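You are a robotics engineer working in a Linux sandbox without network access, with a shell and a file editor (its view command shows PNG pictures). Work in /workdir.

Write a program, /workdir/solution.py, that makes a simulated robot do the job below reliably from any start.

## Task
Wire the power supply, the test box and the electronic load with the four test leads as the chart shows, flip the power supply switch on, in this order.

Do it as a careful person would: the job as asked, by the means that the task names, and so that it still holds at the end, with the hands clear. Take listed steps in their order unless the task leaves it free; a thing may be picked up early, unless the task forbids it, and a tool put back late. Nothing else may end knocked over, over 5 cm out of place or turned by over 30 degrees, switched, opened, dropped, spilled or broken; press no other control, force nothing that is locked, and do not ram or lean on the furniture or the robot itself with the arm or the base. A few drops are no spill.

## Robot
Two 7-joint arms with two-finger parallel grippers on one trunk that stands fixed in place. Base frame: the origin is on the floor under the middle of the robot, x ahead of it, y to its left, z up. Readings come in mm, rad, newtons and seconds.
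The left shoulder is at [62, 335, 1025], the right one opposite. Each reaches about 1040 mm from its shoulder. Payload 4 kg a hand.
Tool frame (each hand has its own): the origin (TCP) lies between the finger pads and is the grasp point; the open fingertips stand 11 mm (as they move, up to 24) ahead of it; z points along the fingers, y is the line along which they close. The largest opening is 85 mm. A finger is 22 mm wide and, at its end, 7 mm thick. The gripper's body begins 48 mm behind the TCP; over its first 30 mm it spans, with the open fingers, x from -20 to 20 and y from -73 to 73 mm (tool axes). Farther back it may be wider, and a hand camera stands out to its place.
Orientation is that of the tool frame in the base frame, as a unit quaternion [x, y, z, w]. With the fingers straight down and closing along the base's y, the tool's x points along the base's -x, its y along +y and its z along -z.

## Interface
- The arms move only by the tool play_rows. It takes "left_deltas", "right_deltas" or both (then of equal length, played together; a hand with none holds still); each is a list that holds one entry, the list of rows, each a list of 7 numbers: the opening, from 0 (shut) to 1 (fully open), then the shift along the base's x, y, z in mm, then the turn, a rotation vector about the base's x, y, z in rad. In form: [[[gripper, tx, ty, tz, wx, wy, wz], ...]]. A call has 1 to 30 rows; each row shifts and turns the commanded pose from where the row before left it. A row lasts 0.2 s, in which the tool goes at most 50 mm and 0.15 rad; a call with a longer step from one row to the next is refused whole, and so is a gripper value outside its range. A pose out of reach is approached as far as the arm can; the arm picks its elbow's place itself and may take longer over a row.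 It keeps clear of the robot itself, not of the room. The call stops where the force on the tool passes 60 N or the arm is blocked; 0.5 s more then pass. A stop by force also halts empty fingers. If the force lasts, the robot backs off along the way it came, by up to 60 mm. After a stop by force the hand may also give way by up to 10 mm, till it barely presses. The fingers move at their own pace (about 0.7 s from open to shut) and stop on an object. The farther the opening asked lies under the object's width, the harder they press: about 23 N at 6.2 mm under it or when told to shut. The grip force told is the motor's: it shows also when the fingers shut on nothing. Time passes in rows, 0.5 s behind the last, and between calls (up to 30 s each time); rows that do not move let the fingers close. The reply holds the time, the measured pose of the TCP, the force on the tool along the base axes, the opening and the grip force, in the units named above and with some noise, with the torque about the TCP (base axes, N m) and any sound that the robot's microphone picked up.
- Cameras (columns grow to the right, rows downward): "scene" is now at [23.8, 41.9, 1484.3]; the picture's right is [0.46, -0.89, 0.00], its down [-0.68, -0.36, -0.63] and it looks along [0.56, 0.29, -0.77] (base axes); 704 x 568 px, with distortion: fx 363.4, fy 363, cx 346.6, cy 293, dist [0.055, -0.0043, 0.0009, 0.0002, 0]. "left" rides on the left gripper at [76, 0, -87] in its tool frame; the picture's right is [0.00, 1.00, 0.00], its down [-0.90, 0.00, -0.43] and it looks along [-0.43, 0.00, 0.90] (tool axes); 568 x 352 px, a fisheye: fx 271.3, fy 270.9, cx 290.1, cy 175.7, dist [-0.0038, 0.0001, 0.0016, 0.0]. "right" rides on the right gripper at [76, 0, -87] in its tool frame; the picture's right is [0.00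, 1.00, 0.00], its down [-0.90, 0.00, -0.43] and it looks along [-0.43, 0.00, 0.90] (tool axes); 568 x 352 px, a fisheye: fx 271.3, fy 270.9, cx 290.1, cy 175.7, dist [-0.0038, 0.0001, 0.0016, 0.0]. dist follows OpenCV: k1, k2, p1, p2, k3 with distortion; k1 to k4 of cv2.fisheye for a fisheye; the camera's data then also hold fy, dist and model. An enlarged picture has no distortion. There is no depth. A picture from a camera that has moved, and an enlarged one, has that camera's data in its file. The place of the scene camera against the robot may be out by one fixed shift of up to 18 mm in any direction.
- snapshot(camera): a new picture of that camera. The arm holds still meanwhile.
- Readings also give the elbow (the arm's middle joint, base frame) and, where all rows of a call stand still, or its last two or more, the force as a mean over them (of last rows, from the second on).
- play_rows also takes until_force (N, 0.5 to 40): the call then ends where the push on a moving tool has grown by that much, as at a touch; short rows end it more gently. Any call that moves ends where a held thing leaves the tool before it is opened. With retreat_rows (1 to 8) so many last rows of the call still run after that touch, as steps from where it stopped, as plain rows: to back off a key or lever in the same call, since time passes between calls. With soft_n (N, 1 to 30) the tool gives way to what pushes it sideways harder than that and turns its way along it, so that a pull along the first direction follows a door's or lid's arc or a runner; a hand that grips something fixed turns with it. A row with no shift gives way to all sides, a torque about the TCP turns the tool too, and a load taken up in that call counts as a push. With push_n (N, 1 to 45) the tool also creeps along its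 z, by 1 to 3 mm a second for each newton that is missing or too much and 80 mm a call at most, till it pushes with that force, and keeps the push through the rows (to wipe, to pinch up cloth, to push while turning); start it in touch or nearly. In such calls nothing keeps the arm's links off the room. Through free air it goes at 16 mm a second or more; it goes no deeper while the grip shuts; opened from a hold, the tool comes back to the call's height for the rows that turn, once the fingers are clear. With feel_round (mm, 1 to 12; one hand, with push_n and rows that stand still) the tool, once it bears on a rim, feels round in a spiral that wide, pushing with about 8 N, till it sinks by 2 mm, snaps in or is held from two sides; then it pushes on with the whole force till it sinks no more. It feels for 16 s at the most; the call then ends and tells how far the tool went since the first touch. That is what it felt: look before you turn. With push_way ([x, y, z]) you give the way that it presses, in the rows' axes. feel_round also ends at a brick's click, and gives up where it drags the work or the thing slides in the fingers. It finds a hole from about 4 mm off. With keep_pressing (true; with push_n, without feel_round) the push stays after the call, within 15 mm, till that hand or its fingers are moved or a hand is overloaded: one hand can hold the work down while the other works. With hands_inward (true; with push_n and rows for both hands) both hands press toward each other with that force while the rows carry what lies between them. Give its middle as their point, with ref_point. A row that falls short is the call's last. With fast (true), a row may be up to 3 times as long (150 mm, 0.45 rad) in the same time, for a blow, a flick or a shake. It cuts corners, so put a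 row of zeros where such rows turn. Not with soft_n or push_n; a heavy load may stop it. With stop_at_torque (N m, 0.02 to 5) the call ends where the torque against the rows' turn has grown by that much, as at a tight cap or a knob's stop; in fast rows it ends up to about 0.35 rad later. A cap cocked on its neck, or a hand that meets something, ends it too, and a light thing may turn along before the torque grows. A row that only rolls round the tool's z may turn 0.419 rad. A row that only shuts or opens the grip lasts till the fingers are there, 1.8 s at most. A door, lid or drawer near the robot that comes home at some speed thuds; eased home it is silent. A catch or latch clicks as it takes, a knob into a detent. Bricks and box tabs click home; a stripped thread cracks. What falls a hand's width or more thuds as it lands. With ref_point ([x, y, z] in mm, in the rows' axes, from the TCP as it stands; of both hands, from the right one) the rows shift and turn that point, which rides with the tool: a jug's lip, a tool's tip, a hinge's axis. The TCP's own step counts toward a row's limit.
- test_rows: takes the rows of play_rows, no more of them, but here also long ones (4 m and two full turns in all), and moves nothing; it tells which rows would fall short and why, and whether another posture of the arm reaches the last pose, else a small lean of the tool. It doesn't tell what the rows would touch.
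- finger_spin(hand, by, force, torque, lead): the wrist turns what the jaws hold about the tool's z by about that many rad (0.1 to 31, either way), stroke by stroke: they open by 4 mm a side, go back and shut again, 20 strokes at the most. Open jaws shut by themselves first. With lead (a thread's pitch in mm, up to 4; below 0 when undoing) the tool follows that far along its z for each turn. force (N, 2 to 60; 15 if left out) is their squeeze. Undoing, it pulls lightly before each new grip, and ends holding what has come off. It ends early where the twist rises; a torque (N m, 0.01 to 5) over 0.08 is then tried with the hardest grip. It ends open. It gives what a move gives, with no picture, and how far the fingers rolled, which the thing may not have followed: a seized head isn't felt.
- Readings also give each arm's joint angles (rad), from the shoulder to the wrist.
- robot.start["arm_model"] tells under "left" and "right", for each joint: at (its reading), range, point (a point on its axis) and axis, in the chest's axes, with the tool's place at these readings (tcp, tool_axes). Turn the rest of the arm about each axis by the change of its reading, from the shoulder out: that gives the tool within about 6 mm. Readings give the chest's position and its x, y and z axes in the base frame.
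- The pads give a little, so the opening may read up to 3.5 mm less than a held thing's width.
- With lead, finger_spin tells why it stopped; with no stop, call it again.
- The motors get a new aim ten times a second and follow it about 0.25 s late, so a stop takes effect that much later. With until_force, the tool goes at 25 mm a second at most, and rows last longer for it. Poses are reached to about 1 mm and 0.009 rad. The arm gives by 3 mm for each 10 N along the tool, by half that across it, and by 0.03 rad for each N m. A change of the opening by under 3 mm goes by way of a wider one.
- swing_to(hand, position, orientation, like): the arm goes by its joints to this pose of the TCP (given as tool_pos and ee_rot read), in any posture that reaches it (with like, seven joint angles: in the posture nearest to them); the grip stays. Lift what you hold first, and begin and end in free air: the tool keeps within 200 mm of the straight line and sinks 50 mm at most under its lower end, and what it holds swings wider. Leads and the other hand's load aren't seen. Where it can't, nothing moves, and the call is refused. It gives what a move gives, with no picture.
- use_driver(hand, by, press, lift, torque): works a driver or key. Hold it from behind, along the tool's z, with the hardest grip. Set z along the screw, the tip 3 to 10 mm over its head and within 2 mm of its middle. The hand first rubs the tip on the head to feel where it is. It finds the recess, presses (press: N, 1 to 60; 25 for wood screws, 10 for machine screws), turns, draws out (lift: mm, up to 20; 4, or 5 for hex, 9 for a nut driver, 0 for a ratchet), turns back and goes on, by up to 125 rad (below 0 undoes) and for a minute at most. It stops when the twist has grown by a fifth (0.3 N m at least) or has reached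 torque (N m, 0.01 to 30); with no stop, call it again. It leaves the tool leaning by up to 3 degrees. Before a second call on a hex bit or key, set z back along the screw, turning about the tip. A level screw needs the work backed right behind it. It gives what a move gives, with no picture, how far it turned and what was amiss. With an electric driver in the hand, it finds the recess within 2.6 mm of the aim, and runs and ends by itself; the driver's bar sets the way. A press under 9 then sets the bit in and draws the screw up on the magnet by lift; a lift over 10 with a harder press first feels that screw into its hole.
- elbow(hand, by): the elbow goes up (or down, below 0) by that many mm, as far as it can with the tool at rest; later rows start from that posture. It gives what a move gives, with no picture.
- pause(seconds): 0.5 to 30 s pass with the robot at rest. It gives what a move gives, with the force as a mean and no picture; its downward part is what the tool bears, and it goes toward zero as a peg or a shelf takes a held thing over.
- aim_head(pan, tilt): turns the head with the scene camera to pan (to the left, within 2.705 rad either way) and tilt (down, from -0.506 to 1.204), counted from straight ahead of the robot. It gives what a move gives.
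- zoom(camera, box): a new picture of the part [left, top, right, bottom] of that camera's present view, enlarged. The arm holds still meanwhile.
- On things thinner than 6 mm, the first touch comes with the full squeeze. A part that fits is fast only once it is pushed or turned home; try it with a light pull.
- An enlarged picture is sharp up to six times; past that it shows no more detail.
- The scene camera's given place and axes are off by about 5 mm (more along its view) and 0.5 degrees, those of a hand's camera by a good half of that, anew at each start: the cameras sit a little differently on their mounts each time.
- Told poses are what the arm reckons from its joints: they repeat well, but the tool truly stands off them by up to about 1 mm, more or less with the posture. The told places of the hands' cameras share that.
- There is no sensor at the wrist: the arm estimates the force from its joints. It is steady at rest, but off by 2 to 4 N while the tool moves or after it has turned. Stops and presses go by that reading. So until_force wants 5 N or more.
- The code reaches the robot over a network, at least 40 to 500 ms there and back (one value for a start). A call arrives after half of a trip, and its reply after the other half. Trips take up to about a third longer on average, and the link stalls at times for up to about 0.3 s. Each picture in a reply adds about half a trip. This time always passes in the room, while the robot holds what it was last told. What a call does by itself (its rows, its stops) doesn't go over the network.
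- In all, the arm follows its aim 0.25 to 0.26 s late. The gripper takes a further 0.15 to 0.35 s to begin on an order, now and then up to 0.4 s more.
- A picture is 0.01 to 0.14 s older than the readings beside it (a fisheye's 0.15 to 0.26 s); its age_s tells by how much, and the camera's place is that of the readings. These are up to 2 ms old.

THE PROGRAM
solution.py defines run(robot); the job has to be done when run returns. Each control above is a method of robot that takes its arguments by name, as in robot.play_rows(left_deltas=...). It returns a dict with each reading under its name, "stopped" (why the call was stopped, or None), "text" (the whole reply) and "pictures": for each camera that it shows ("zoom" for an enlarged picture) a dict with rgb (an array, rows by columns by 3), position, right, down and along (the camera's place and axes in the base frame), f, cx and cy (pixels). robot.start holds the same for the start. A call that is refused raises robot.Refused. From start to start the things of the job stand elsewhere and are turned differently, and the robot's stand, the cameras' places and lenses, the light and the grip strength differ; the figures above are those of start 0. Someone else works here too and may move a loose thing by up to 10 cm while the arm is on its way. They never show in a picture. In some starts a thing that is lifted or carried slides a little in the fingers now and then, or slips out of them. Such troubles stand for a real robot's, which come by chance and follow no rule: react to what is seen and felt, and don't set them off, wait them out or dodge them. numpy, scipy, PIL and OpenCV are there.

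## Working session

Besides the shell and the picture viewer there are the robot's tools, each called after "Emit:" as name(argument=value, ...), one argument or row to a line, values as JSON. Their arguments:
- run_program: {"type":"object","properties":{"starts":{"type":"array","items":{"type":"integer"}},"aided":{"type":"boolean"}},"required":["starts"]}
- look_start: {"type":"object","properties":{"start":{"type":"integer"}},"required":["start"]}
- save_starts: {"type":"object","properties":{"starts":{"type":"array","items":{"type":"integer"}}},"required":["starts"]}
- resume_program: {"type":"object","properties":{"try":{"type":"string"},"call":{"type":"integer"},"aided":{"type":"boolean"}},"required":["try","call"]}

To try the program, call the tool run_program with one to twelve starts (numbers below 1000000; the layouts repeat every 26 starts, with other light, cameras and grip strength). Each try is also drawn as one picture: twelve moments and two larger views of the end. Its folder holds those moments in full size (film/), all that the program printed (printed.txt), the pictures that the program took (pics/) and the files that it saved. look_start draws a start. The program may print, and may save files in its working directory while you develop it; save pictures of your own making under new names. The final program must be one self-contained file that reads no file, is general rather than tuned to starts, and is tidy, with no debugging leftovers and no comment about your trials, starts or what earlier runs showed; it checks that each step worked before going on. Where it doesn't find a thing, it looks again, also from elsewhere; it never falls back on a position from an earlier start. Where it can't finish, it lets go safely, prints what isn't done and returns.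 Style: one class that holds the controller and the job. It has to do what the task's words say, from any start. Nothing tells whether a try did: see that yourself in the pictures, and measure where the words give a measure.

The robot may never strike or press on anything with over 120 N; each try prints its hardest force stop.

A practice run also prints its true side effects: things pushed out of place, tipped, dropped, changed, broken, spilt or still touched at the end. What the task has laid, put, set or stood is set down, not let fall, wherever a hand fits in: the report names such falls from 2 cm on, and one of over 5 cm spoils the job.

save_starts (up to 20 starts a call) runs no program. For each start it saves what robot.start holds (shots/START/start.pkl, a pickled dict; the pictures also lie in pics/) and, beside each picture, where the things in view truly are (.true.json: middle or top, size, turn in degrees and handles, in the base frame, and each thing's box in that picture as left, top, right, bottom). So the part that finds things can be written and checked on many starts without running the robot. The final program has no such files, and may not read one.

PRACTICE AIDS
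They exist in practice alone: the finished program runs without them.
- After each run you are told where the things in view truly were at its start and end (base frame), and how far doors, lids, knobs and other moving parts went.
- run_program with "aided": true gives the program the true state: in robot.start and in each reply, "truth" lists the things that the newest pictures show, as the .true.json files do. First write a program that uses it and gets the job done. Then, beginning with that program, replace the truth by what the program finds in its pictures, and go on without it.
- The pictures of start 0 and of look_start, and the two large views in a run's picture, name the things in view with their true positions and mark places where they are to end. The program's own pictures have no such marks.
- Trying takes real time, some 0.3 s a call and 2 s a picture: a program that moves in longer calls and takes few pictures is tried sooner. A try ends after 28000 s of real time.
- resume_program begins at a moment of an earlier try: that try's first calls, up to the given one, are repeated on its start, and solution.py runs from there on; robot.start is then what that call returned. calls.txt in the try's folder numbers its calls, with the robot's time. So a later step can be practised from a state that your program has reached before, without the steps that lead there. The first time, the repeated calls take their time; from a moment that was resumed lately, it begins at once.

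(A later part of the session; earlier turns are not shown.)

```bash
cd /workdir && cat src/p1_plug.py
```

```text
def ground_map(view, centre, yaw, half, step):
    """A view redrawn as seen from straight above, at the height of centre; rows run ahead, columns to the left."""
    ahead, left = np.meshgrid(*(np.arange(-h, h + step / 2, step) for h in half), indexing="ij")
    points = centre + np.stack([ahead, left, 0 * ahead], -1) @ level_axes(yaw).T
    return points, project(view, points)


def colour_masks(image, usable):
    """How much each place of a ground map looks like each lead, from 0 to 1, judged against the mat."""
    mat = np.median(image[usable], 0)
    red, green, blue = np.moveaxis(np.log((np.nan_to_num(image) + 6) / (mat + 6)), -1, 0)
    shade = np.where(usable, green, 0.0).astype(np.float32)
    shade -= cv2.morphologyEx(cv2.GaussianBlur(shade, (0, 0), 1.5), cv2.MORPH_CLOSE, disc(25))

    def ramp(value, low, high):
        return np.clip((value - low) / (high - low), 0, 1)

    masks = {"red": ramp(red - green, 0.65, 1.0), "blue": ramp(blue - green, 0.25, 0.5),
             "yellow": ramp(green - blue, 0.3, 0.7)}
    coloured = cv2.dilate(np.maximum.reduce(list(masks.values())), disc(5))
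    masks["black"] = np.minimum(ramp(red - green - 0.4 * shade, 0.2, 0.4), ramp(-shade, 0.1, 0.3)) * (1 - coloured)
    return {colour: (mask * usable).astype(np.float32) for colour, mask in masks.items()}


def patch(back, front, inner, outer):
    """Points (along, across) that fill a strip on both sides of a plug's axis."""
    along, across = np.meshgrid(np.linspace(back, front, 10), np.linspace(inner, outer, 4))
    return np.c_[np.tile(along.ravel(), 2), np.r_[across.ravel(), -across.ravel()]]


def find_plugs(masks, colour):
    """Plugs of a colour on a ground map of 1 mm a pixel, as (score, row, column, turn), the best first."""
    own = masks[colour]
    hidden = np.maximum.reduce([m for c, m in masks.items() if c != colour])
    soft = cv2.GaussianBlur(np.dstack([own, hidden]), (0, 0), 0.8)
    parts = [(patch(-BARREL + 1, -1, 0.7, 5.3), 0.8), (patch(-BARREL - BOOT - 8, -BARREL - 2, 0.2, 1.4), 0.2),
             (patch(-BARREL - 3, 2, 7.7, 10), -0.4), (patch(2.5, 9, 0.5, 5), -0.3),
             (patch(-BARREL - BOOT, -BARREL - 3, 5, 7), -0.2)]
    shape = np.vstack([p for p, _ in parts]) + [BARREL / 2, 0]
    weights = np.concatenate([np.full(len(p), w / len(p)) for p, w in parts])

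    def rate(poses):
        cos, sin = np.cos(poses[:, 2:]), np.sin(poses[:, 2:])
        rows = poses[:, :1] + shape[:, 0] * cos - shape[:, 1] * sin
        columns = poses[:, 1:2] + shape[:, 0] * sin + shape[:, 1] * cos
        seen = np.nan_to_num(pick(soft, np.stack([columns, rows], -1)))
        return seen[..., 0] @ weights + 0.6 * seen[..., 1] @ np.maximum(weights, 0)

    thick = cv2.GaussianBlur(own, (0, 0), 5)
    found = []
    for _ in range(14):
        row, column = np.unravel_index(thick.argmax(), thick.shape)
        if thick[row, column] < 0.42:
            break
        cv2.circle(thick, (int(column), int(row)), 14, 0, -1)
        poses = np.array(list(itertools.product(row + np.arange(-9, 10, 3), column + np.arange(-9, 10, 3),
                                                np.arange(-np.pi, np.pi, np.pi / 18))))
        best = poses[rate(poses).argmax()]
        for size in (1.5, 0.7, 0.3):
            poses = best + np.array(list(itertools.product(range(-2, 3), repeat=3))) * size * [1, 1, 0.04]
            scores = rate(poses)
            best = poses[scores.argmax()]
        found.append((scores.max(), *best))
    plugs = []
    for score, row, column, turn in sorted(found, reverse=True):
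        if score > 0.62 and all(np.hypot(row - r, column - c) > 12.5 for _, r, c, _ in plugs):
            plugs.append((score, row, column, turn))
    return [(s, r + BARREL / 2 * np.cos(t), c + BARREL / 2 * np.sin(t), t) for s, r, c, t in plugs]


def plug_edges(view, front, way):
    """Pixels and normals of the edges that a camera behind and above a plug sees."""
    toward = view.place - front
    toward = unit(toward - way * (toward @ way))
    side = np.cross(way, toward)

    def arc(at, radius, start, end, count):
        a = np.radians(np.linspace(start, end, count))[:, None]
        return front + way * at + radius * (np.cos(a) * toward + np.sin(a) * side)

    tip = front + way * (PIN - 1.5)
    beyond = unit(np.cross(side, view.place - tip))
    beyond *= np.sign(beyond @ way)
    a, k = np.radians(np.linspace(-45, 45, 12))[:, None], np.linspace(0.2, 0.9, 8)[:, None]
    pin_shows = (tip - front - PLUG_RADIUS * toward) @ beyond > -1.2
    curves = [tip + 1.55 * (np.cos(a) * beyond + np.sin(a) * side) if pin_shows else arc(0, PLUG_RADIUS, -18, 18, 12),
              arc(1 - BARREL, PLUG_RADIUS, -65, 65, 12), arc(-BARREL, PLUG_RADIUS - 0.95, -65, 65, 12),
              arc(-BARREL, 3.95, -65, 65, 12), arc(-BARREL - BOOT, 2.76, -65, 65, 10)]
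    for sign in (1, -1):
        curves += [arc(0, PLUG_RADIUS, 22 * sign, 62 * sign, 10), arc(1 - BARREL, PLUG_RADIUS, 92 * sign, 128 * sign, 8),
                   front - way * (BARREL + BOOT * k) + sign * side * (3.95 - 1.19 * k)]
    pixels = [project(view, c) for c in curves]
    tangents = unit(np.vstack([np.gradient(p, axis=0) for p in pixels]))
    return np.vstack(pixels), np.c_[-tangents[:, 1], tangents[:, 0]]


def edge_meter(view):
    """A function that tells from 0 to 1 how much of an edge the view has at pixels, across their normals."""
    image = np.log(cv2.GaussianBlur(view.rgb, (0, 0), 1.2) + 25)

    def strength(pixels, normals):
        step = np.linalg.norm(pick(image, pixels + 1.5 * normals) - pick(image, pixels - 1.5 * normals), axis=-1)
        return np.nan_to_num(step / (step + 0.12))

    return strength


def fit_plug(view, front, axes):
    """Where a plug truly is that should be at front and point along the first of axes: (front, way, quality)."""
    strength, size = edge_meter(view), np.array(view.rgb.shape[1::-1])
    grip = front - axes[:, 0] * 14

    def pose(x):
        way = axes @ Rotation.from_euler("zy", [x[3], -x[4]]).apply([1.0, 0, 0])
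        return grip + axes @ x[:3] + way * 14, way

    everywhere = np.dstack(np.meshgrid(*map(np.arange, size)))
    wide, high = (int(k * scale_at(view, grip)) for k in (2.5, 9))
    maps = [np.pad(strength(everywhere, np.array([np.cos(a), np.sin(a)])), ((high,), (wide,)))
            for a in np.arange(8) * np.pi / 8]

    def slide(x):
        pixels, normals = plug_edges(view, *pose(x))
        pixels = np.clip(np.round(pixels), 0, size - 1).astype(int)
        ways = np.round(np.arctan2(normals[:, 1], normals[:, 0]) / np.pi * 8).astype(int) % 8
        scores = np.mean([maps[k][v:v + 2 * high + 1, u:u + 2 * wide + 1] for (u, v), k in zip(pixels, ways)], 0)
        down, across = np.unravel_index(scores.argmax(), scores.shape)
        at = grip + axes @ x[:3]
        moved = on_plane(view, project(view, at) + [across - wide, down - high], at, view.axes[:, 2])
        return scores.max(), np.r_[(moved - grip) @ axes, x[3:]]

    def settle(x):
        for reach in (4, 3, 2):
            pixels, normals = plug_edges(view, *pose(x))
            offsets = np.arange(-reach, reach + 0.1, 0.25)
            found = strength(pixels + offsets[:, None, None] * normals, normals)
            best = (found * np.exp(-0.15 * (offsets[:, None] / reach) ** 2)).argmax(0)
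            targets, weights = pixels + offsets[best][:, None] * normals, found.max(0)
            x = least_squares(lambda x: np.r_[((plug_edges(view, *pose(x))[0] - targets) * normals).sum(1) * weights,
                                              x / [10, 10, 10, 0.05, 1]],
                              x, loss="soft_l1", f_scale=0.4, x_scale=[1, 1, 1, 0.03, 0.03], max_nfev=8).x
        return strength(*plug_edges(view, *pose(x))).mean(), x

    sight = unit(grip - view.place) @ axes
    starts = [slide(np.r_[sight * depth, 0, pitch])
              for depth in np.arange(-9, 10, 3) for pitch in np.radians(np.arange(-22, 25, 2))]
    quality, x = max((settle(x) for _, x in sorted(starts, key=lambda s: -s[0])[:4]), key=lambda s: s[0])
    return (*pose(x), quality)


def plug_in_socket(view, socket, yaw):
    """How far a plug stands out of a socket, and how sure it is that one is there."""
    strength, axes = edge_meter(view), level_axes(yaw)
    sight = unit(socket - view.place)
    shifts = np.arange(-2, 2.1, 0.1)[:, None, None] * scale_at(view, socket) * np.array([1, 0])
    best = (0.0, 0.0)
    for gap, depth, sag in itertools.product(np.arange(-2, PIN - 2, 0.2), (-3, 0, 3), (0, 0.04, 0.08)):
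        way = axes @ unit(np.array([1, 0, sag]))
        pixels, normals = plug_edges(view, socket + depth * sight - gap * way, way)
        best = max(best, (strength(pixels[12:] + shifts, normals[12:]).mean(1).max(), gap))
    return best[::-1]
```

```bash
cd /workdir && cat src/p2_job.py
```

```text
WELL_HELD = SimpleNamespace(front=HOLD @ tool_axes(0, TILT), way=tool_axes(0, TILT)[0])  # in the tool's axes


def hand_points(opening):
    """Points on the outside of the gripper, in the tool's axes."""
    slices = [(22, 11, opening / 2 + 7), (-14, 11, opening / 2 + 14), (-30, 18, opening / 2 + 35), (-50, 20, 68),
              (-78, 20, 68), (-100, 40, 40)]
    return np.array([[i * x, j * y, z] for z, x, y in slices for i in (-1, 1) for j in (-1, 0, 1)])


def clear_of(panels, points, margin):
    """Whether all points stay out of the instruments' housings."""
    for name, panel in panels.items():
        deep, left, up = ((points - panel.origin) @ level_axes(panel.yaw)).T
        first, last, height = HOUSINGS[name]
        beside = (first - margin < -left) & (-left < last + margin)
        if np.any(beside & (deep > -margin) & (up < height - SOCKET_HEIGHT + margin)):
            return False
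    return True


def plan_moves(plugs, sockets, panels):
    """Pairs (plug, socket) in the order in which the fewest cables come to lie over plugs that are still loose."""
    def cost(plug, socket, others):
        mouth, bend = socket_point(panels, socket, out=70)[:2], (plug.front - 170 * plug.way)[:2]
        cable = np.linspace(mouth, bend, 30)
        gaps = [np.linalg.norm(cable - (p.front - 14 * p.way)[:2], axis=1).min() for p in others]
        return sum(np.exp(-(gap / 35) ** 2) for gap in gaps) + np.linalg.norm(plug.front[:2] - mouth) / 2000

    def best(plugs, sockets):
        choices = []
        for plug, socket in itertools.product(plugs, sockets):
            if plug.colour == sockets[socket]:
                others = [p for p in plugs if p is not plug]
                later, moves = best(others, {s: c for s, c in sockets.items() if s != socket})
                choices.append((cost(plug, socket, others) + later + plug.crowding * len(moves) / 3,
                                [(plug, socket)] + moves))
        return min(choices, key=lambda choice: choice[0], default=(0, []))

    return best(plugs, sockets)[1]


class WiringJob:
    """Controls the robot and does the job, with one hand at a time."""

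    def __init__(self, robot):
        self.robot = robot
        self.now = robot.start
        self.hand = "left"
        self.openings = {hand: self.now[hand + "_grip_width"] for hand in SIDE}
        self.cameras = {name: make_view(picture) for name, picture in robot.start["pictures"].items()}
        for hand in SIDE:
            position, axes = self.pose(hand)
            camera = self.cameras[hand]
            camera.place, camera.axes = (camera.place - position) @ axes, axes.T @ camera.axes
        self.mounts = {name: np.zeros(6) for name in self.cameras}
        self.surveys = {}
        self.panels, self.wiring = {}, {}
        self.heading = self.now["head pan, tilt"][0]
        self.seated = set()
        self.last_seen = {}
        self.sounds = ""
        self.switched = False

    # Readings and motion

    def pose(self, hand=None):
        hand = hand or self.hand
        return np.array(self.now[hand + "_tool_pos"]), Rotation.from_quat(self.now[hand + "_ee_rot"]).as_matrix()

    def force(self):
        return np.array(self.now[self.hand + "_force"])

    def width(self):
        return self.now[self.hand + "_grip_width"]

    def play(self, rows, **options):
        self.now = self.robot.play_rows(**{self.hand + "_deltas": [rows]}, **options)
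        self.sounds += "".join(line for line in self.now["text"].splitlines() if line.startswith("heard"))

    def step(self, shift, turn=np.zeros(3), pace=40.0, **options):
        """Shifts and turns the hand's aim evenly; tells whether the move ran to its end."""
        count = int(np.ceil(max(np.linalg.norm(shift) / pace, np.linalg.norm(turn) / 0.12, 1e-3)))
        grip = min(self.openings[self.hand] / FULL_OPENING, 1.0)
        rows = [[grip, *(np.r_[shift, turn] / count).tolist()]] * count + [[grip] + [0.0] * 6]
        for first in range(0, len(rows), 30):
            self.play(rows[first:first + 30], **options)
            if self.now["stopped"]:
                return False
        return True

    def reach(self, position, axes=None, **options):
        here, turned = self.pose()
        turn = np.zeros(3) if axes is None else Rotation.from_matrix(axes @ turned.T).as_rotvec()
        return self.step(position - here, turn, **options)

    def move(self, position, axes=None, **options):
        """Takes the hand to a pose through free air."""
        for _ in range(2):
            if not self.reach(position, axes, **options):
                raise Failed(f"the {self.hand} arm was stopped: {self.now['stopped']}")
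            here, turned = self.pose()
            askew = 0 if axes is None else Rotation.from_matrix(axes @ turned.T).magnitude()
            if np.linalg.norm(here - position) < 3 and askew < 0.03:
                return
        raise Failed(f"the {self.hand} hand cannot get to {np.round(position)}")

    def grip(self, opening):
        """Opens or shuts the fingers and waits for them."""
        self.openings[self.hand] = opening
        self.play([[opening / FULL_OPENING] + [0.0] * 6] * 5)

    def rise(self, height):
        """Lifts the hand straight up to at least that height over the sockets."""
        lack = self.panels["box"].origin[2] + height - self.pose()[0][2]
        if lack > 2:
            self.step(lack * UP, pace=30)

    def shoulder(self, hand):
        return np.array(self.now["chest position"]) + self.robot.start["arm_model"][hand]["point"][1]

    def park(self):
        """Takes the hand up and aside, out of the other hand's way and the head's view."""
        if self.panels:
            self.rise(130)
        place = self.shoulder(self.hand) + level_axes(self.heading + SIDE[self.hand] * 0.26) @ [340, 0, 10]
        self.reach(place, tool_axes(self.heading, TILT) if self.hand in self.surveys else None, pace=45)

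    def flip_wrist(self):
        """Swings the parked arm into the posture in which the hand can turn a quarter turn either way."""
        mirrored = [-1.2, 0.5, -1.4, 2.0, -2.4, -0.85, -0.6]
        self.now = self.robot.swing_to(hand=self.hand, position=self.pose()[0].tolist(), like=mirrored,
                                       orientation=Rotation.from_matrix(tool_axes(self.heading, TILT)).as_quat().tolist())

    # Pictures

    def zoom(self, camera, pixel, half):
        """An enlarged view of so many pixels around a pixel."""
        size = np.array(self.cameras[camera].rgb.shape[1::-1])
        half = np.minimum(half, size.min() / 2)
        pixel = np.clip(pixel, half, size - half)
        reply = self.robot.zoom(camera=camera, box=[int(v) for v in np.r_[pixel - half, pixel + half]])
        return make_view(reply["pictures"]["zoom"])

    def look(self, point, half, raw=False):
        """The hand camera's enlarged view of so many mm around a point."""
        position, axes = self.pose()
        camera = self.cameras[self.hand]
        camera = SimpleNamespace(**{**vars(camera), "place": position + axes @ camera.place, "axes": axes @ camera.axes})
        camera = remounted(camera, self.mounts[self.hand])
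        view = self.zoom(self.hand, project(camera, point), half * scale_at(camera, point))
        return view if raw else remounted(view, self.mounts[self.hand])

    def face(self, point, distance, yaw, tilt, slope=-0.16):
        """Takes the hand's camera to that distance from a point, with the point clear of the fingers."""
        axes, camera = tool_axes(yaw, tilt), self.cameras[self.hand]
        self.rise(70)
        self.move(point - axes @ (camera.place + distance * camera.axes @ unit(np.array([0, slope, 1]))), axes)

    # Finding the instruments and reading the chart

    def find_bench(self):
        """Finds the instruments and reads the chart with the head's camera."""
        pan, tilt = self.now["head pan, tilt"]
        for turn, nod in ((0, 0), (0, -0.25), (0.4, 0), (-0.4, 0), (0.9, -0.1), (-0.9, -0.1)):
            if turn or nod:
                self.now = self.robot.aim_head(pan=pan + turn, tilt=tilt + nod)
            scene = make_view(self.robot.snapshot(camera="scene")["pictures"]["scene"])
            if not self.panels:
                self.find_instruments(scene)
            if self.panels and not self.wiring:
                self.find_wiring(scene)
            if self.wiring:
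                self.heading = self.panels["box"].yaw
                return
        raise Failed("the chart cannot be read" if self.panels else "the instruments are not to be seen")

    def find_instruments(self, scene):
        half = 0.42 * scene.focal[0]
        for offset in ((0, 0), (-1, 0), (1, 0), (0, -1), (0, 1)):
            view = self.zoom("scene", scene.centre + half * np.array(offset), half)
            panels = find_panels(view, 2 * SOCKET_RADIUS * view.focal[0] / 950)
            if panels:
                middle = panel_point(panels["box"], 85)
                view = self.zoom("scene", project(scene, middle), 260 * scale_at(scene, middle))
                panels = {**panels, **find_panels(view, 2 * SOCKET_RADIUS * scale_at(view, middle))}
            if len(panels) == len(HOUSINGS):
                self.panels = panels
                return

    def find_wiring(self, scene):
        middle = panel_point(self.panels["box"], 85, out=-200, up=210)
        for half in (240, 320):
            view = self.zoom("scene", project(scene, middle), half * scale_at(scene, middle))
            for diameter in (17, 13, 22):
                self.wiring = read_chart(view, diameter * scale_at(view, middle))
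                if self.wiring:
                    return

    def survey(self, instrument):
        """Calibrates the hand's camera on the sockets of an instrument and the test box, and measures these."""
        self.face(panel_point(self.panels["box"], 85), 290, self.heading, TILT)
        view = remounted(make_view(self.robot.snapshot(camera=self.hand)["pictures"][self.hand]), self.mounts[self.hand])
        found = find_panels(view, 2 * SOCKET_RADIUS * scale_at(view, panel_point(self.panels["box"], 85)))
        offset = found["box"].origin - self.panels["box"].origin if found else 0
        panels = {name: SimpleNamespace(origin=p.origin + offset, yaw=p.yaw) for name, p in self.panels.items()}
        for name, panel in found.items():
            if np.linalg.norm(panel.origin - panels[name].origin) > 8:
                panels[name] = panel
        near = [socket_point(panels, s) for s, socket in enumerate(SOCKETS) if socket[0] == instrument]
        middle = (np.mean(near, 0) + panel_point(panels["box"], 85)) / 2
        sightings = []
        for number, (yaw, tilt) in enumerate(np.radians([(0, 8), (35, 22), (0, 33), (-35, 22), (-15, 15), (15, 28)])):
            self.face(middle, 245, self.heading + yaw, tilt)
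            view = self.look(middle, 135, raw=True)
            pixels = sight_sockets(remounted(view, self.mounts[self.hand]), panels)
            sightings += [(view, socket, pixel) for socket, pixel in pixels.items()]
            counts = [sum(SOCKETS[s][0] == name for _, s, _ in sightings) for name in (instrument, "box")]
            if number >= 3 and min(counts) >= 3:
                panels, mount, misfit = calibrate(sightings, panels, np.zeros(6))
                if misfit < 0.8:
                    self.panels = self.surveys[self.hand] = panels
                    self.mounts[self.hand] = mount
                    return
        raise Failed(f"the sockets of the {instrument} and the test box cannot be measured")

    def take_over(self, instrument):
        """Makes the hand that is nearest to an instrument the working one."""
        hand = min(SIDE, key=lambda h: np.linalg.norm(self.shoulder(h) - self.panels[instrument].origin))
        if hand != self.hand:
            self.park()
            self.hand = hand
        if hand not in self.surveys:
            self.flip_wrist()
        self.panels = self.surveys.get(hand, self.panels)

    # Finding and picking up plugs

    def on_table(self, point):
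        """The point's place at the height of a lying plug's axis."""
        return np.r_[point[:2], self.panels["box"].origin[2] - SOCKET_HEIGHT + PLUG_RADIUS]

    def see_plugs(self, centre, yaw, half, colours):
        """The loose plugs of these colours that the hand's camera sees on the table around centre."""
        view = self.look(centre, 1.05 * half)
        points, pixels = ground_map(view, centre, yaw, (half, half), 1.0)
        image = pick(cv2.GaussianBlur(view.rgb, (0, 0), 0.35 * scale_at(view, centre)), pixels)
        usable = np.isfinite(image[..., 0]) & (pixels[..., 1] < view.centre[1] + FINGER_EDGE * view.focal[1])
        for name, panel in self.panels.items():
            deep, left, _ = np.moveaxis((points - panel.origin) @ level_axes(panel.yaw), -1, 0)
            usable &= (deep < -3) | (-left < HOUSINGS[name][0] - 25) | (-left > HOUSINGS[name][1] + 25)
        for socket in self.seated:
            ends = project(view, [socket_point(self.panels, socket, out) for out in (0, BARREL)])
            for spot in np.linspace(*on_plane(view, ends, centre, UP), 6):
                usable &= np.linalg.norm(points - spot, axis=-1) > 11
        masks = colour_masks(image, usable)
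        anything = np.maximum.reduce(list(masks.values()))
        plugs = []
        for colour in colours:
            for score, row, column, turn in find_plugs(masks, colour):
                frame = level_axes(turn)[:2, :2].T
                outline = (patch(-BARREL - 5, 5, 0, 8) @ frame + [row, column])[:, ::-1]
                if np.nan_to_num(pick(usable.astype(np.float32), outline)).mean() < 0.9:
                    continue
                fingers = (patch(-28, -2, 9, 20) @ frame + [row, column])[:, ::-1]
                front = centre + level_axes(yaw) @ [row - half, column - half, 0]
                way, sight = level_axes(yaw + turn)[:, 0], front - view.place
                front += way * 0.6 * PLUG_RADIUS * (sight @ way) / sight[2]  # a slanting view stretches the barrel
                plugs.append(SimpleNamespace(colour=colour, score=score, front=front, yaw=yaw + turn, way=way,
                                             crowding=min(1.0, 12 * np.nanmean(pick(anything, fingers)))))
        return plugs

    def find_loose_plugs(self, sockets):
        """Looks down on the table, from several places if need be, for the plugs that these sockets lack."""
        wanted = list(sockets.values())
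        home = np.mean([socket_point(self.panels, s, out=130) for s in sockets], 0)
        known = [p.front - 14 * p.way for colour in set(wanted) for p in self.last_seen.get(colour, [])]
        places = [np.mean(known, 0)] if known else []
        places += [home + level_axes(self.heading) @ [ahead, left, 0] for ahead, left in
                   ((0, 0), (0, -170), (0, 170), (-130, 0), (-130, -170), (-130, 170))]
        plugs = []
        for place in places:
            centre = self.on_table(place)
            try:
                self.face(centre, 360, self.heading, 0.0, slope=-0.26)
            except Failed:
                continue
            for plug in self.see_plugs(centre, self.heading, 165, set(wanted)):
                if all(np.linalg.norm(plug.front - 14 * plug.way - p.front + 14 * p.way) > 10 for p in plugs):
                    plugs.append(plug)
            best = {colour: sorted((p for p in plugs if p.colour == colour), key=lambda p: -p.score)[:wanted.count(colour)]
                    for colour in wanted}
            self.last_seen.update(best)
            if sum(map(len, best.values())) == len(wanted):
                break
        return [plug for colour in set(wanted) for plug in self.last_seen.get(colour, [])]

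    def pick_up(self, plug):
        """Grips a lying plug by its barrel, after a close look at it, and lifts it."""
        self.openings[self.hand] = NARROW_OPENING
        above = plug.front - level_axes(plug.yaw) @ HOLD + 70 * UP
        self.move(above + 30 * UP, tool_axes(plug.yaw, TILT))
        self.move(above)
        seen = self.see_plugs(plug.front - 14 * plug.way, plug.yaw, 50, [plug.colour])
        seen = [p for p in seen if np.linalg.norm(p.front - plug.front) < 15]
        if not seen:
            raise Failed(f"the {plug.colour} plug is no longer where it was")
        plug = seen[0]
        place, axes = plug.front - level_axes(plug.yaw) @ HOLD, tool_axes(plug.yaw, TILT)
        if not clear_of(self.panels, place + hand_points(NARROW_OPENING) @ axes.T, 2):
            raise Failed(f"the {plug.colour} plug lies too near an instrument")
        self.move(place + 18 * UP, axes, pace=25)
        if not self.reach(place, pace=4, until_force=8) and self.pose()[0][2] > place[2] + 4:
            raise Failed(f"something lies in the way of the {plug.colour} plug")
        self.grip(0.0)
        if abs(self.width() - 2 * PLUG_RADIUS) > 1.2:
            raise Failed(f"the fingers did not get the {plug.colour} plug alone")
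        self.move(place + (SOCKET_HEIGHT + 5) * UP, pace=15)

    def let_go(self):
        """Sets down whatever the fingers hold and takes the hand off."""
        if self.openings[self.hand] == 0 and self.width() > 2:
            position, axes = self.pose()
            self.reach(position, tool_axes(np.arctan2(-axes[0, 1], axes[1, 1]), TILT), until_force=10)
            self.reach(self.on_table(position) + (1 - HOLD[2]) * UP, pace=5, until_force=6)
        if self.openings[self.hand] == 0:
            self.grip(NARROW_OPENING)
        self.step(-45 * self.pose()[1][:, 2], pace=15)

    # Plugging in

    def approach(self, socket):
        """The heading into a socket and the lean that keeps the hand off the knob."""
        return self.panels[SOCKETS[socket][0]].yaw, np.radians(14) if socket == UNDER_KNOB else 0.0

    def place_plug(self, held, front, socket, **options):
        """Brings a plug, held at that pose in the tool's axes, to a place, level and pointing into a socket."""
        yaw, lean = self.approach(socket)
        _, left, up = tool_axes(0, TILT, lean) @ held.way
        fix = Rotation.from_euler("zy", [-left, min(up, 0.12)]).as_matrix()
        axes = level_axes(yaw) @ fix @ tool_axes(0, TILT, lean)
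        self.move(front - axes @ held.front, axes, **options)
        if abs(self.width() - 2 * PLUG_RADIUS) > 1.5:
            raise Failed("the plug slipped out of the fingers")

    def see_held_plug(self):
        """A view of the held plug, and its pose in the tool's axes as seen there."""
        position, axes = self.pose()
        front = position + axes @ WELL_HELD.front
        view = self.look(front, 34)
        front, way, quality = fit_plug(view, front, axes @ tool_axes(0, TILT).T)
        return view, SimpleNamespace(front=(front - position) @ axes, way=way @ axes, quality=quality)

    def plug_in(self, socket):
        """Carries the held plug to a socket, finds the hole and pushes the plug home."""
        yaw = self.approach(socket)[0]
        ahead, left, _ = level_axes(yaw).T
        target, plane = socket_point(self.panels, socket), UP
        position, axes = self.pose()
        offset = position + axes @ WELL_HELD.front - target
        if abs(offset @ left) > 12:
            self.move(position - ahead * max(0.0, offset @ ahead + 85), pace=25)
            self.place_plug(WELL_HELD, target - 85 * ahead + 12 * UP, socket, pace=25)
        for sideways, upward in ((0, 0), (0, 0), (0, 1.5), (0, -1.5), (1.5, 0), (-1.5, 0)):
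            self.place_plug(WELL_HELD, target - STANDOFF * ahead, socket, pace=15)
            view, held = self.see_held_plug()
            slip, pitch = (tool_axes(0, TILT) @ held.front - HOLD)[0], (tool_axes(0, TILT) @ held.way)[2]
            if held.quality < 0.6 or not -7 < slip < 12 or not -0.33 < pitch < 0.2:
                raise Failed("the plug sits badly in the fingers")
            pixel = socket_pixel(view, target, yaw, 0.25)
            if pixel is not None:
                target = on_plane(view, pixel, target, plane)
            self.place_plug(held, target - (PIN + 4) * ahead + sideways * left + upward * UP, socket, pace=10)
            snaps = self.sounds.count("snap")
            self.step(ahead * 19, pace=2, until_force=7)
            position, axes = self.pose()
            gap = (target - position - axes @ held.front) @ ahead
            if gap < PIN - 5:
                return self.push_home(target, ahead, snaps)
            target, plane = target - (gap - PIN) * ahead, ahead
            self.step(-12 * ahead, pace=8)
        raise Failed("the plug does not find its socket")

    def push_home(self, target, ahead, snaps):
        """Pushes a plug that has entered its socket till it snaps in and bottoms, and lets go of it."""
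        for push in [4.0] + [2.5] * 10:
            position, axes = self.pose()
            most = 12 if self.sounds.count("snap") > snaps else 23
            if -self.force() @ ahead > most or (target - position - axes @ FINGER_CORNER) @ ahead < 1:
                break
            self.step(push * ahead)
        self.step(ahead * GIVE * min(0.0, self.force() @ ahead))
        self.grip(NARROW_OPENING - 1)
        self.step(-50 * self.pose()[1][:, 2], pace=15)

    def see_socket(self, socket):
        """How far the plug in a socket stands out; None if there is no plug."""
        yaw = self.approach(socket)[0]
        self.face(socket_point(self.panels, socket, out=20), 190, yaw, TILT, slope=-0.06)
        view = self.look(socket_point(self.panels, socket, out=20), 36)
        gap, quality = plug_in_socket(view, socket_point(self.panels, socket), yaw)
        return gap if quality > 0.5 else None

    def confirm(self, socket):
        """Notes whether a socket has its plug; one that stands out is first pushed home by its shoulder."""
        yaw, lean = self.approach(socket)
        target, ahead, axes = socket_point(self.panels, socket), level_axes(yaw)[:, 0], tool_axes(yaw, TILT, lean)
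        self.seated.discard(socket)
        for _ in range(3):
            gap = self.see_socket(socket)
            if gap is None:
                return
            if gap < 2.8:
                return self.seated.add(socket)
            self.openings[self.hand] = NARROW_OPENING - 1
            behind = target - (gap + BARREL + 3) * ahead - 1.5 * UP - axes @ FINGER_CORNER
            self.move(behind - 40 * axes[:, 2], axes)
            self.reach(behind, pace=5, until_force=6)
            self.grip(0.0)
            self.push_home(target, ahead, self.sounds.count("snap"))
        raise Failed("a plug is stuck half way in its socket")

    def wire(self, instrument):
        """Plugs in both ends of the leads that join an instrument to the test box."""
        leads = {c: ends for c, ends in self.wiring.items() if any(SOCKETS[e][0] == instrument for e in ends)}
        sockets = {socket: colour for colour, ends in leads.items() for socket in ends}
        self.take_over(instrument)
        self.survey(instrument)
        for _ in range(14):
            if self.seated >= set(sockets):
                for socket in sorted(sockets):
                    self.confirm(socket)
            empty = {socket: colour for socket, colour in sockets.items() if socket not in self.seated}
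            if not empty:
                return
            moves = plan_moves(self.find_loose_plugs(empty), empty, self.panels)
            if not moves:
                raise Failed(f"no loose {' or '.join(set(empty.values()))} plug is to be seen")
            plug, socket = moves[0]
            try:
                self.pick_up(plug)
                self.plug_in(socket)
                self.last_seen[plug.colour] = [p for p in self.last_seen[plug.colour] if p is not plug]
                self.confirm(socket)
            except Failed as failure:
                print(f"Trying again: {failure}.")
                self.let_go()
        raise Failed(f"the {instrument} could not be wired")

    # Switching on

    def switch_on(self):
        self.take_over("supply")
        panel = self.panels["supply"]
        ahead, axes = level_axes(panel.yaw)[:, 0], tool_axes(panel.yaw, TILT + 0.1)
        self.face(panel_point(panel, ROCKER), 200, panel.yaw, TILT + 0.1)
        self.grip(0.0)
        self.look(panel_point(panel, ROCKER + 20, up=15), 60)
        corner = axes @ FINGER_CORNER
        self.move(panel_point(panel, ROCKER + 7, out=25) - corner, axes, pace=25)
        self.step(24 * ahead, pace=2, until_force=8)
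        self.step(-25 * ahead, pace=12)
        self.face(panel_point(panel, ROCKER), 200, panel.yaw, TILT + 0.1)
        self.look(panel_point(panel, ROCKER + 20, up=15), 60)
        self.switched = True

    def run(self):
        try:
            for self.hand in SIDE:
                self.park()
            self.find_bench()
            for instrument in ("supply", "load"):
                self.wire(instrument)
            self.switch_on()
        except (Failed, self.robot.Refused) as failure:
            print(f"Not done: {failure}.")
            self.let_go()
        self.park()


def run(robot):
    WiringJob(robot).run()
```

```bash
cd /workdir && cat src/dev.py && cat tmp/t.py tmp/show.py && ls runs | tail -30
```

```text
# ---- practice only ----
import pickle, time, traceback
np.set_printoptions(precision=1, suppress=True, linewidth=200)
FORCE_SHOULDER = (1, 2, 9)
LOG = open("log.txt", "w")
def log(*a):
    print(*a, file=LOG, flush=True)
class Proxy:
    def __init__(s, robot):
        s.r = robot; s.start = robot.start; s.Refused = robot.Refused; s.n = 0; s.truth = robot.start.get("truth", []); s.t = 0; s.all = {}
    def __getattr__(s, name):
        def call(**k):
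            rep = getattr(s.r, name)(**k); s.n += 1
            if rep.get("truth") is not None and name in ("zoom", "snapshot"):
                s.truth = rep["truth"]
                for t in s.truth: s.all[t["name"]] = t
            s.t = rep.get("time", s.t)
            extra = [l for l in rep["text"].splitlines() if l.startswith("heard")]
            if rep.get("stopped") or extra: log("   #%d" % s.n, name, str(rep.get("stopped")).replace("the force on the tool changed by as much as was asked", "touch").split("; the commanded")[0], extra)
            return rep
        return call
def true_plugs(P, colour=None):
    out = []
    for t in P.truth:
        if t["name"].endswith(" plug") and (colour is None or t["name"].startswith(colour)):
            a = np.radians(t["yaw"] + 90); out.append((np.array(t["centre"]) + 11 * np.array([np.cos(a), np.sin(a), 0]), a, t))
    return out
_calibrate, _sight, _spix = calibrate, sight_sockets, socket_pixel
def calibrate(s, p, m):
    r = _calibrate(s, p, m); log("calib n", len(s), "mount", r[1][:3], np.degrees(r[1][3:]).round(2), "misfit %.2f" % r[2]); return r
def sight_sockets(v, p):
    r = _sight(v, p); log("  sighted", list(r)); return r
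class Dev(WiringJob):
    def tag(s): return "[#%d t%.0f %s]" % (s.robot.n, s.robot.t, s.hand)
    def show_panels(s):
        for n, name, first, deep in (("supply", "power supply", 14, 70), ("box", "test box", 85, 75), ("load", "electronic load", 26, 70)):
            t = s.robot.all.get(name); p = s.panels[n]; e = ""
            if t:
                a = np.radians(t["yaw"] + 90); o = np.array([*t["centre"][:2], 782]) + level_axes(a) @ [-deep, first, 0]
                e = ("err", (p.origin - o) @ level_axes(a), round(np.degrees(wrap(p.yaw - a)), 1))
            log("   ", n, p.origin, round(np.degrees(p.yaw), 1), *e)
    def find_bench(s):
        super().find_bench(); log(s.tag(), "bench", s.wiring); s.show_panels()
    def flip_wrist(s):
        super().flip_wrist(); log(s.tag(), "flipped", np.array(s.now[s.hand + "_joint angles"]))
    def survey(s, i):
        super().survey(i); log(s.tag(), "survey", i); s.show_panels()
    def see_plugs(s, centre, yaw, half, colours):
        r = super().see_plugs(centre, yaw, half, colours)
        pickle.dump(dict(centre=centre, yaw=yaw, half=half, colours=colours, mount=s.mounts[s.hand], panels=s.panels, seated=set(s.seated), truth=s.robot.truth), open("see_%03d.pkl" % s.robot.n, "wb"))
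        log(s.tag(), "see", centre, half)
        for p in r:
            T = true_plugs(s.robot, p.colour); e = ""
            if T:
                f, a, t = min(T, key=lambda x: np.linalg.norm(x[0] - p.front)); e = ("err", (p.front - f) @ level_axes(a), round(np.degrees(wrap(p.yaw - a))))
            log("     ", p.colour, "%.2f" % p.score, p.front, round(np.degrees(p.yaw)), "crowd %.2f" % p.crowding, *e)
        return r
    def pick_up(s, plug):
        log(s.tag(), "PICK", plug.colour, plug.front); super().pick_up(plug)
    def grip(s, o):
        super().grip(o); log(s.tag(), "grip", o, "->", s.width(), s.now[s.hand + "_grasp_force"], s.pose()[0], s.force())
    def see_held_plug(s):
        v, h = super().see_held_plug(); s.held = h; pos, ax = s.pose(); f = pos + ax @ h.front; e = ""
        pickle.dump(dict(mount=s.mounts[s.hand], pos=pos, axes=ax, panels=s.panels, truth=s.robot.truth, socket=s.cur), open("held_%03d.pkl" % s.robot.n, "wb"))
        T = true_plugs(s.robot)
        if T:
            tf, a, t = min(T, key=lambda x: np.linalg.norm(x[0] - f)); e = ("err", (f - tf) @ level_axes(a), "tilt", t["tilt"])
        w = tool_axes(0, TILT) @ h.way
        log(s.tag(), "held slip", tool_axes(0, TILT) @ h.front - HOLD, "yaw,pitch", np.degrees(w[1:]), "q %.2f" % h.quality, *e)
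        return v, h
    def plug_in(s, socket):
        global socket_pixel
        def sp(v, m, y, sh):
            r = _spix(v, m, y, sh); log("      socket", None if r is None else (on_plane(v, r, m, level_axes(y)[:, 0]) - m) @ level_axes(y)); return r
        s.cur = socket; log(s.tag(), "PLUG_IN", socket); socket_pixel = sp
        try: super().plug_in(socket)
        finally: socket_pixel = _spix
    def push_home(s, target, ahead, snaps):
        held = s.held; s.watch = (target, ahead, held); pos, ax = s.pose(); log(s.tag(), "entered gap %.1f" % ((target - pos - ax @ held.front) @ ahead), s.force())
        try:
            if FORCE_SHOULDER and s.cur in FORCE_SHOULDER and s.cur not in s.forced:
                s.forced = s.forced + (s.cur,); s.step(ahead * GIVE * min(0.0, s.force() @ ahead)); s.grip(21); s.step(-50 * s.pose()[1][:, 2], pace=15)
            else: super().push_home(target, ahead, snaps)
        finally: s.watch = None
    forced = ()
    def see_socket(s, socket):
        global plug_in_socket
        keep = plug_in_socket
        def f(v, p, y):
            r = keep(v, p, y); e = ""
            pickle.dump(dict(mount=s.mounts[s.hand], point=p, yaw=y, truth=s.robot.truth, socket=socket), open("sock_%03d.pkl" % s.robot.n, "wb"))
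            T = true_plugs(s.robot)
            if T:
                tf, a, t = min(T, key=lambda x: np.linalg.norm(x[0] - p)); e = ("true", (p - tf) @ level_axes(y), t["tilt"])
            log(s.tag(), "SOCKET", socket, "gap %.1f q %.2f" % r, *e); return r
        plug_in_socket = f
        try: return super().see_socket(socket)
        finally: plug_in_socket = keep
    watch = None
    def step(s, *a, **k):
        r = super().step(*a, **k)
        if s.watch:
            target, ahead, held = s.watch; pos, ax = s.pose(); log("      gap %.1f" % ((target - pos - ax @ held.front) @ ahead), s.force())
        elif "until_force" in k: log("      guarded", r, s.pose()[0], s.force())
        return r
_print = print
def print(*a, **k):
    _print(*a, **k)
    if "file" not in k: _print(*a, file=LOG, flush=True)
def run(robot):
    P = Proxy(robot); job = Dev(P); t = time.time()
    try: job.run()
    except Exception: traceback.print_exc(file=LOG); LOG.flush(); raise
    print("end", job.tag(), sorted(job.seated), "real %.0f" % (time.time() - t))
import sys, glob, json, pickle, time, os
import numpy as np, cv2
from types import SimpleNamespace
np.set_printoptions(precision=2, suppress=True, linewidth=170)
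src = ''.join(open(f).read() for f in sorted(glob.glob('/workdir/src/p*.py')))
exec(compile(src, 'core', 'exec'))
def mkview(p, mount=np.zeros(6)):
    u, _, vt = np.linalg.svd(np.array([p['right'], p['down'], p['along']], float).T); R = u @ vt
    return SimpleNamespace(rgb=np.asarray(p['rgb'], np.float32), place=np.array(p['position'], float) + R @ mount[:3], axes=R @ Rotation.from_rotvec(mount[3:]).as_matrix(),
        focal=np.array([p['f'], p.get('fy', p['f'])]), centre=np.array([p['cx'], p['cy']]), model=p.get('model'), dist=np.array(p.get('dist', []), float))
def ld(f, mount=np.zeros(6)):
    if f.endswith('.pkl'): return mkview(list(pickle.load(open(f, 'rb'))['pictures'].values())[0], mount)
    p = json.load(open(f[:-4] + '.json')); p['rgb'] = cv2.imread(f[:-4] + '.png')[..., ::-1].copy(); return mkview(p, mount)
def save(f, rgb): cv2.imwrite(f, np.ascontiguousarray(np.nan_to_num(rgb)[..., ::-1]).clip(0, 255).astype(np.uint8))
def grid(ims, cols):
    h = max(i.shape[0] for i in ims); w = max(i.shape[1] for i in ims)
    ims = [cv2.copyMakeBorder(np.nan_to_num(i).astype(np.float32), 0, h - i.shape[0], 0, w - i.shape[1], 0) for i in ims]
    while len(ims) % cols: ims.append(np.zeros_like(ims[0]))
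    return np.vstack([np.hstack(ims[i:i + cols]) for i in range(0, len(ims), cols)])
def picof(run, n):
    calls=[int(l.split()[0]) for l in open(run+'/calls.txt') if l.split()[-1] in ('zoom','snapshot')]
    files=sorted(f for f in glob.glob(run+'/pics/*.png') if not os.path.basename(f).startswith('000_'))
    return files[len(files)-len(calls)+calls.index(n)]
exec(open('/workdir/tmp/t.py').read())
# usage: show.py cols size run:n,n,n run:n ...
cols,size=int(sys.argv[1]),int(sys.argv[2]); ims=[]
for a in sys.argv[3:]:
    r,ns=a.split(':'); r=glob.glob('/workdir/runs/'+r.replace('_','_start'))[0]
    for n in ns.split(','):
        im=cv2.imread(picof(r,int(n)))[...,::-1]; k=size/im.shape[1]; im=cv2.resize(im,None,fx=k,fy=k,interpolation=cv2.INTER_AREA).copy()
        cv2.putText(im,a.split(':')[0]+' #'+n,(4,16),0,0.5,(255,255,0),1); ims.append(im)
save('/workdir/tmp/a.png',grid(ims,cols))
002_start1
004_start3
005_start3
006_start3
007_start3
008_start3
009_start3
010_start3
011_start14
011_start3
011_start5
012_start0
012_start1
012_start12
012_start13
012_start14
012_start2
012_start20
012_start22
012_start4
012_start7
012_start8
012_start9
```

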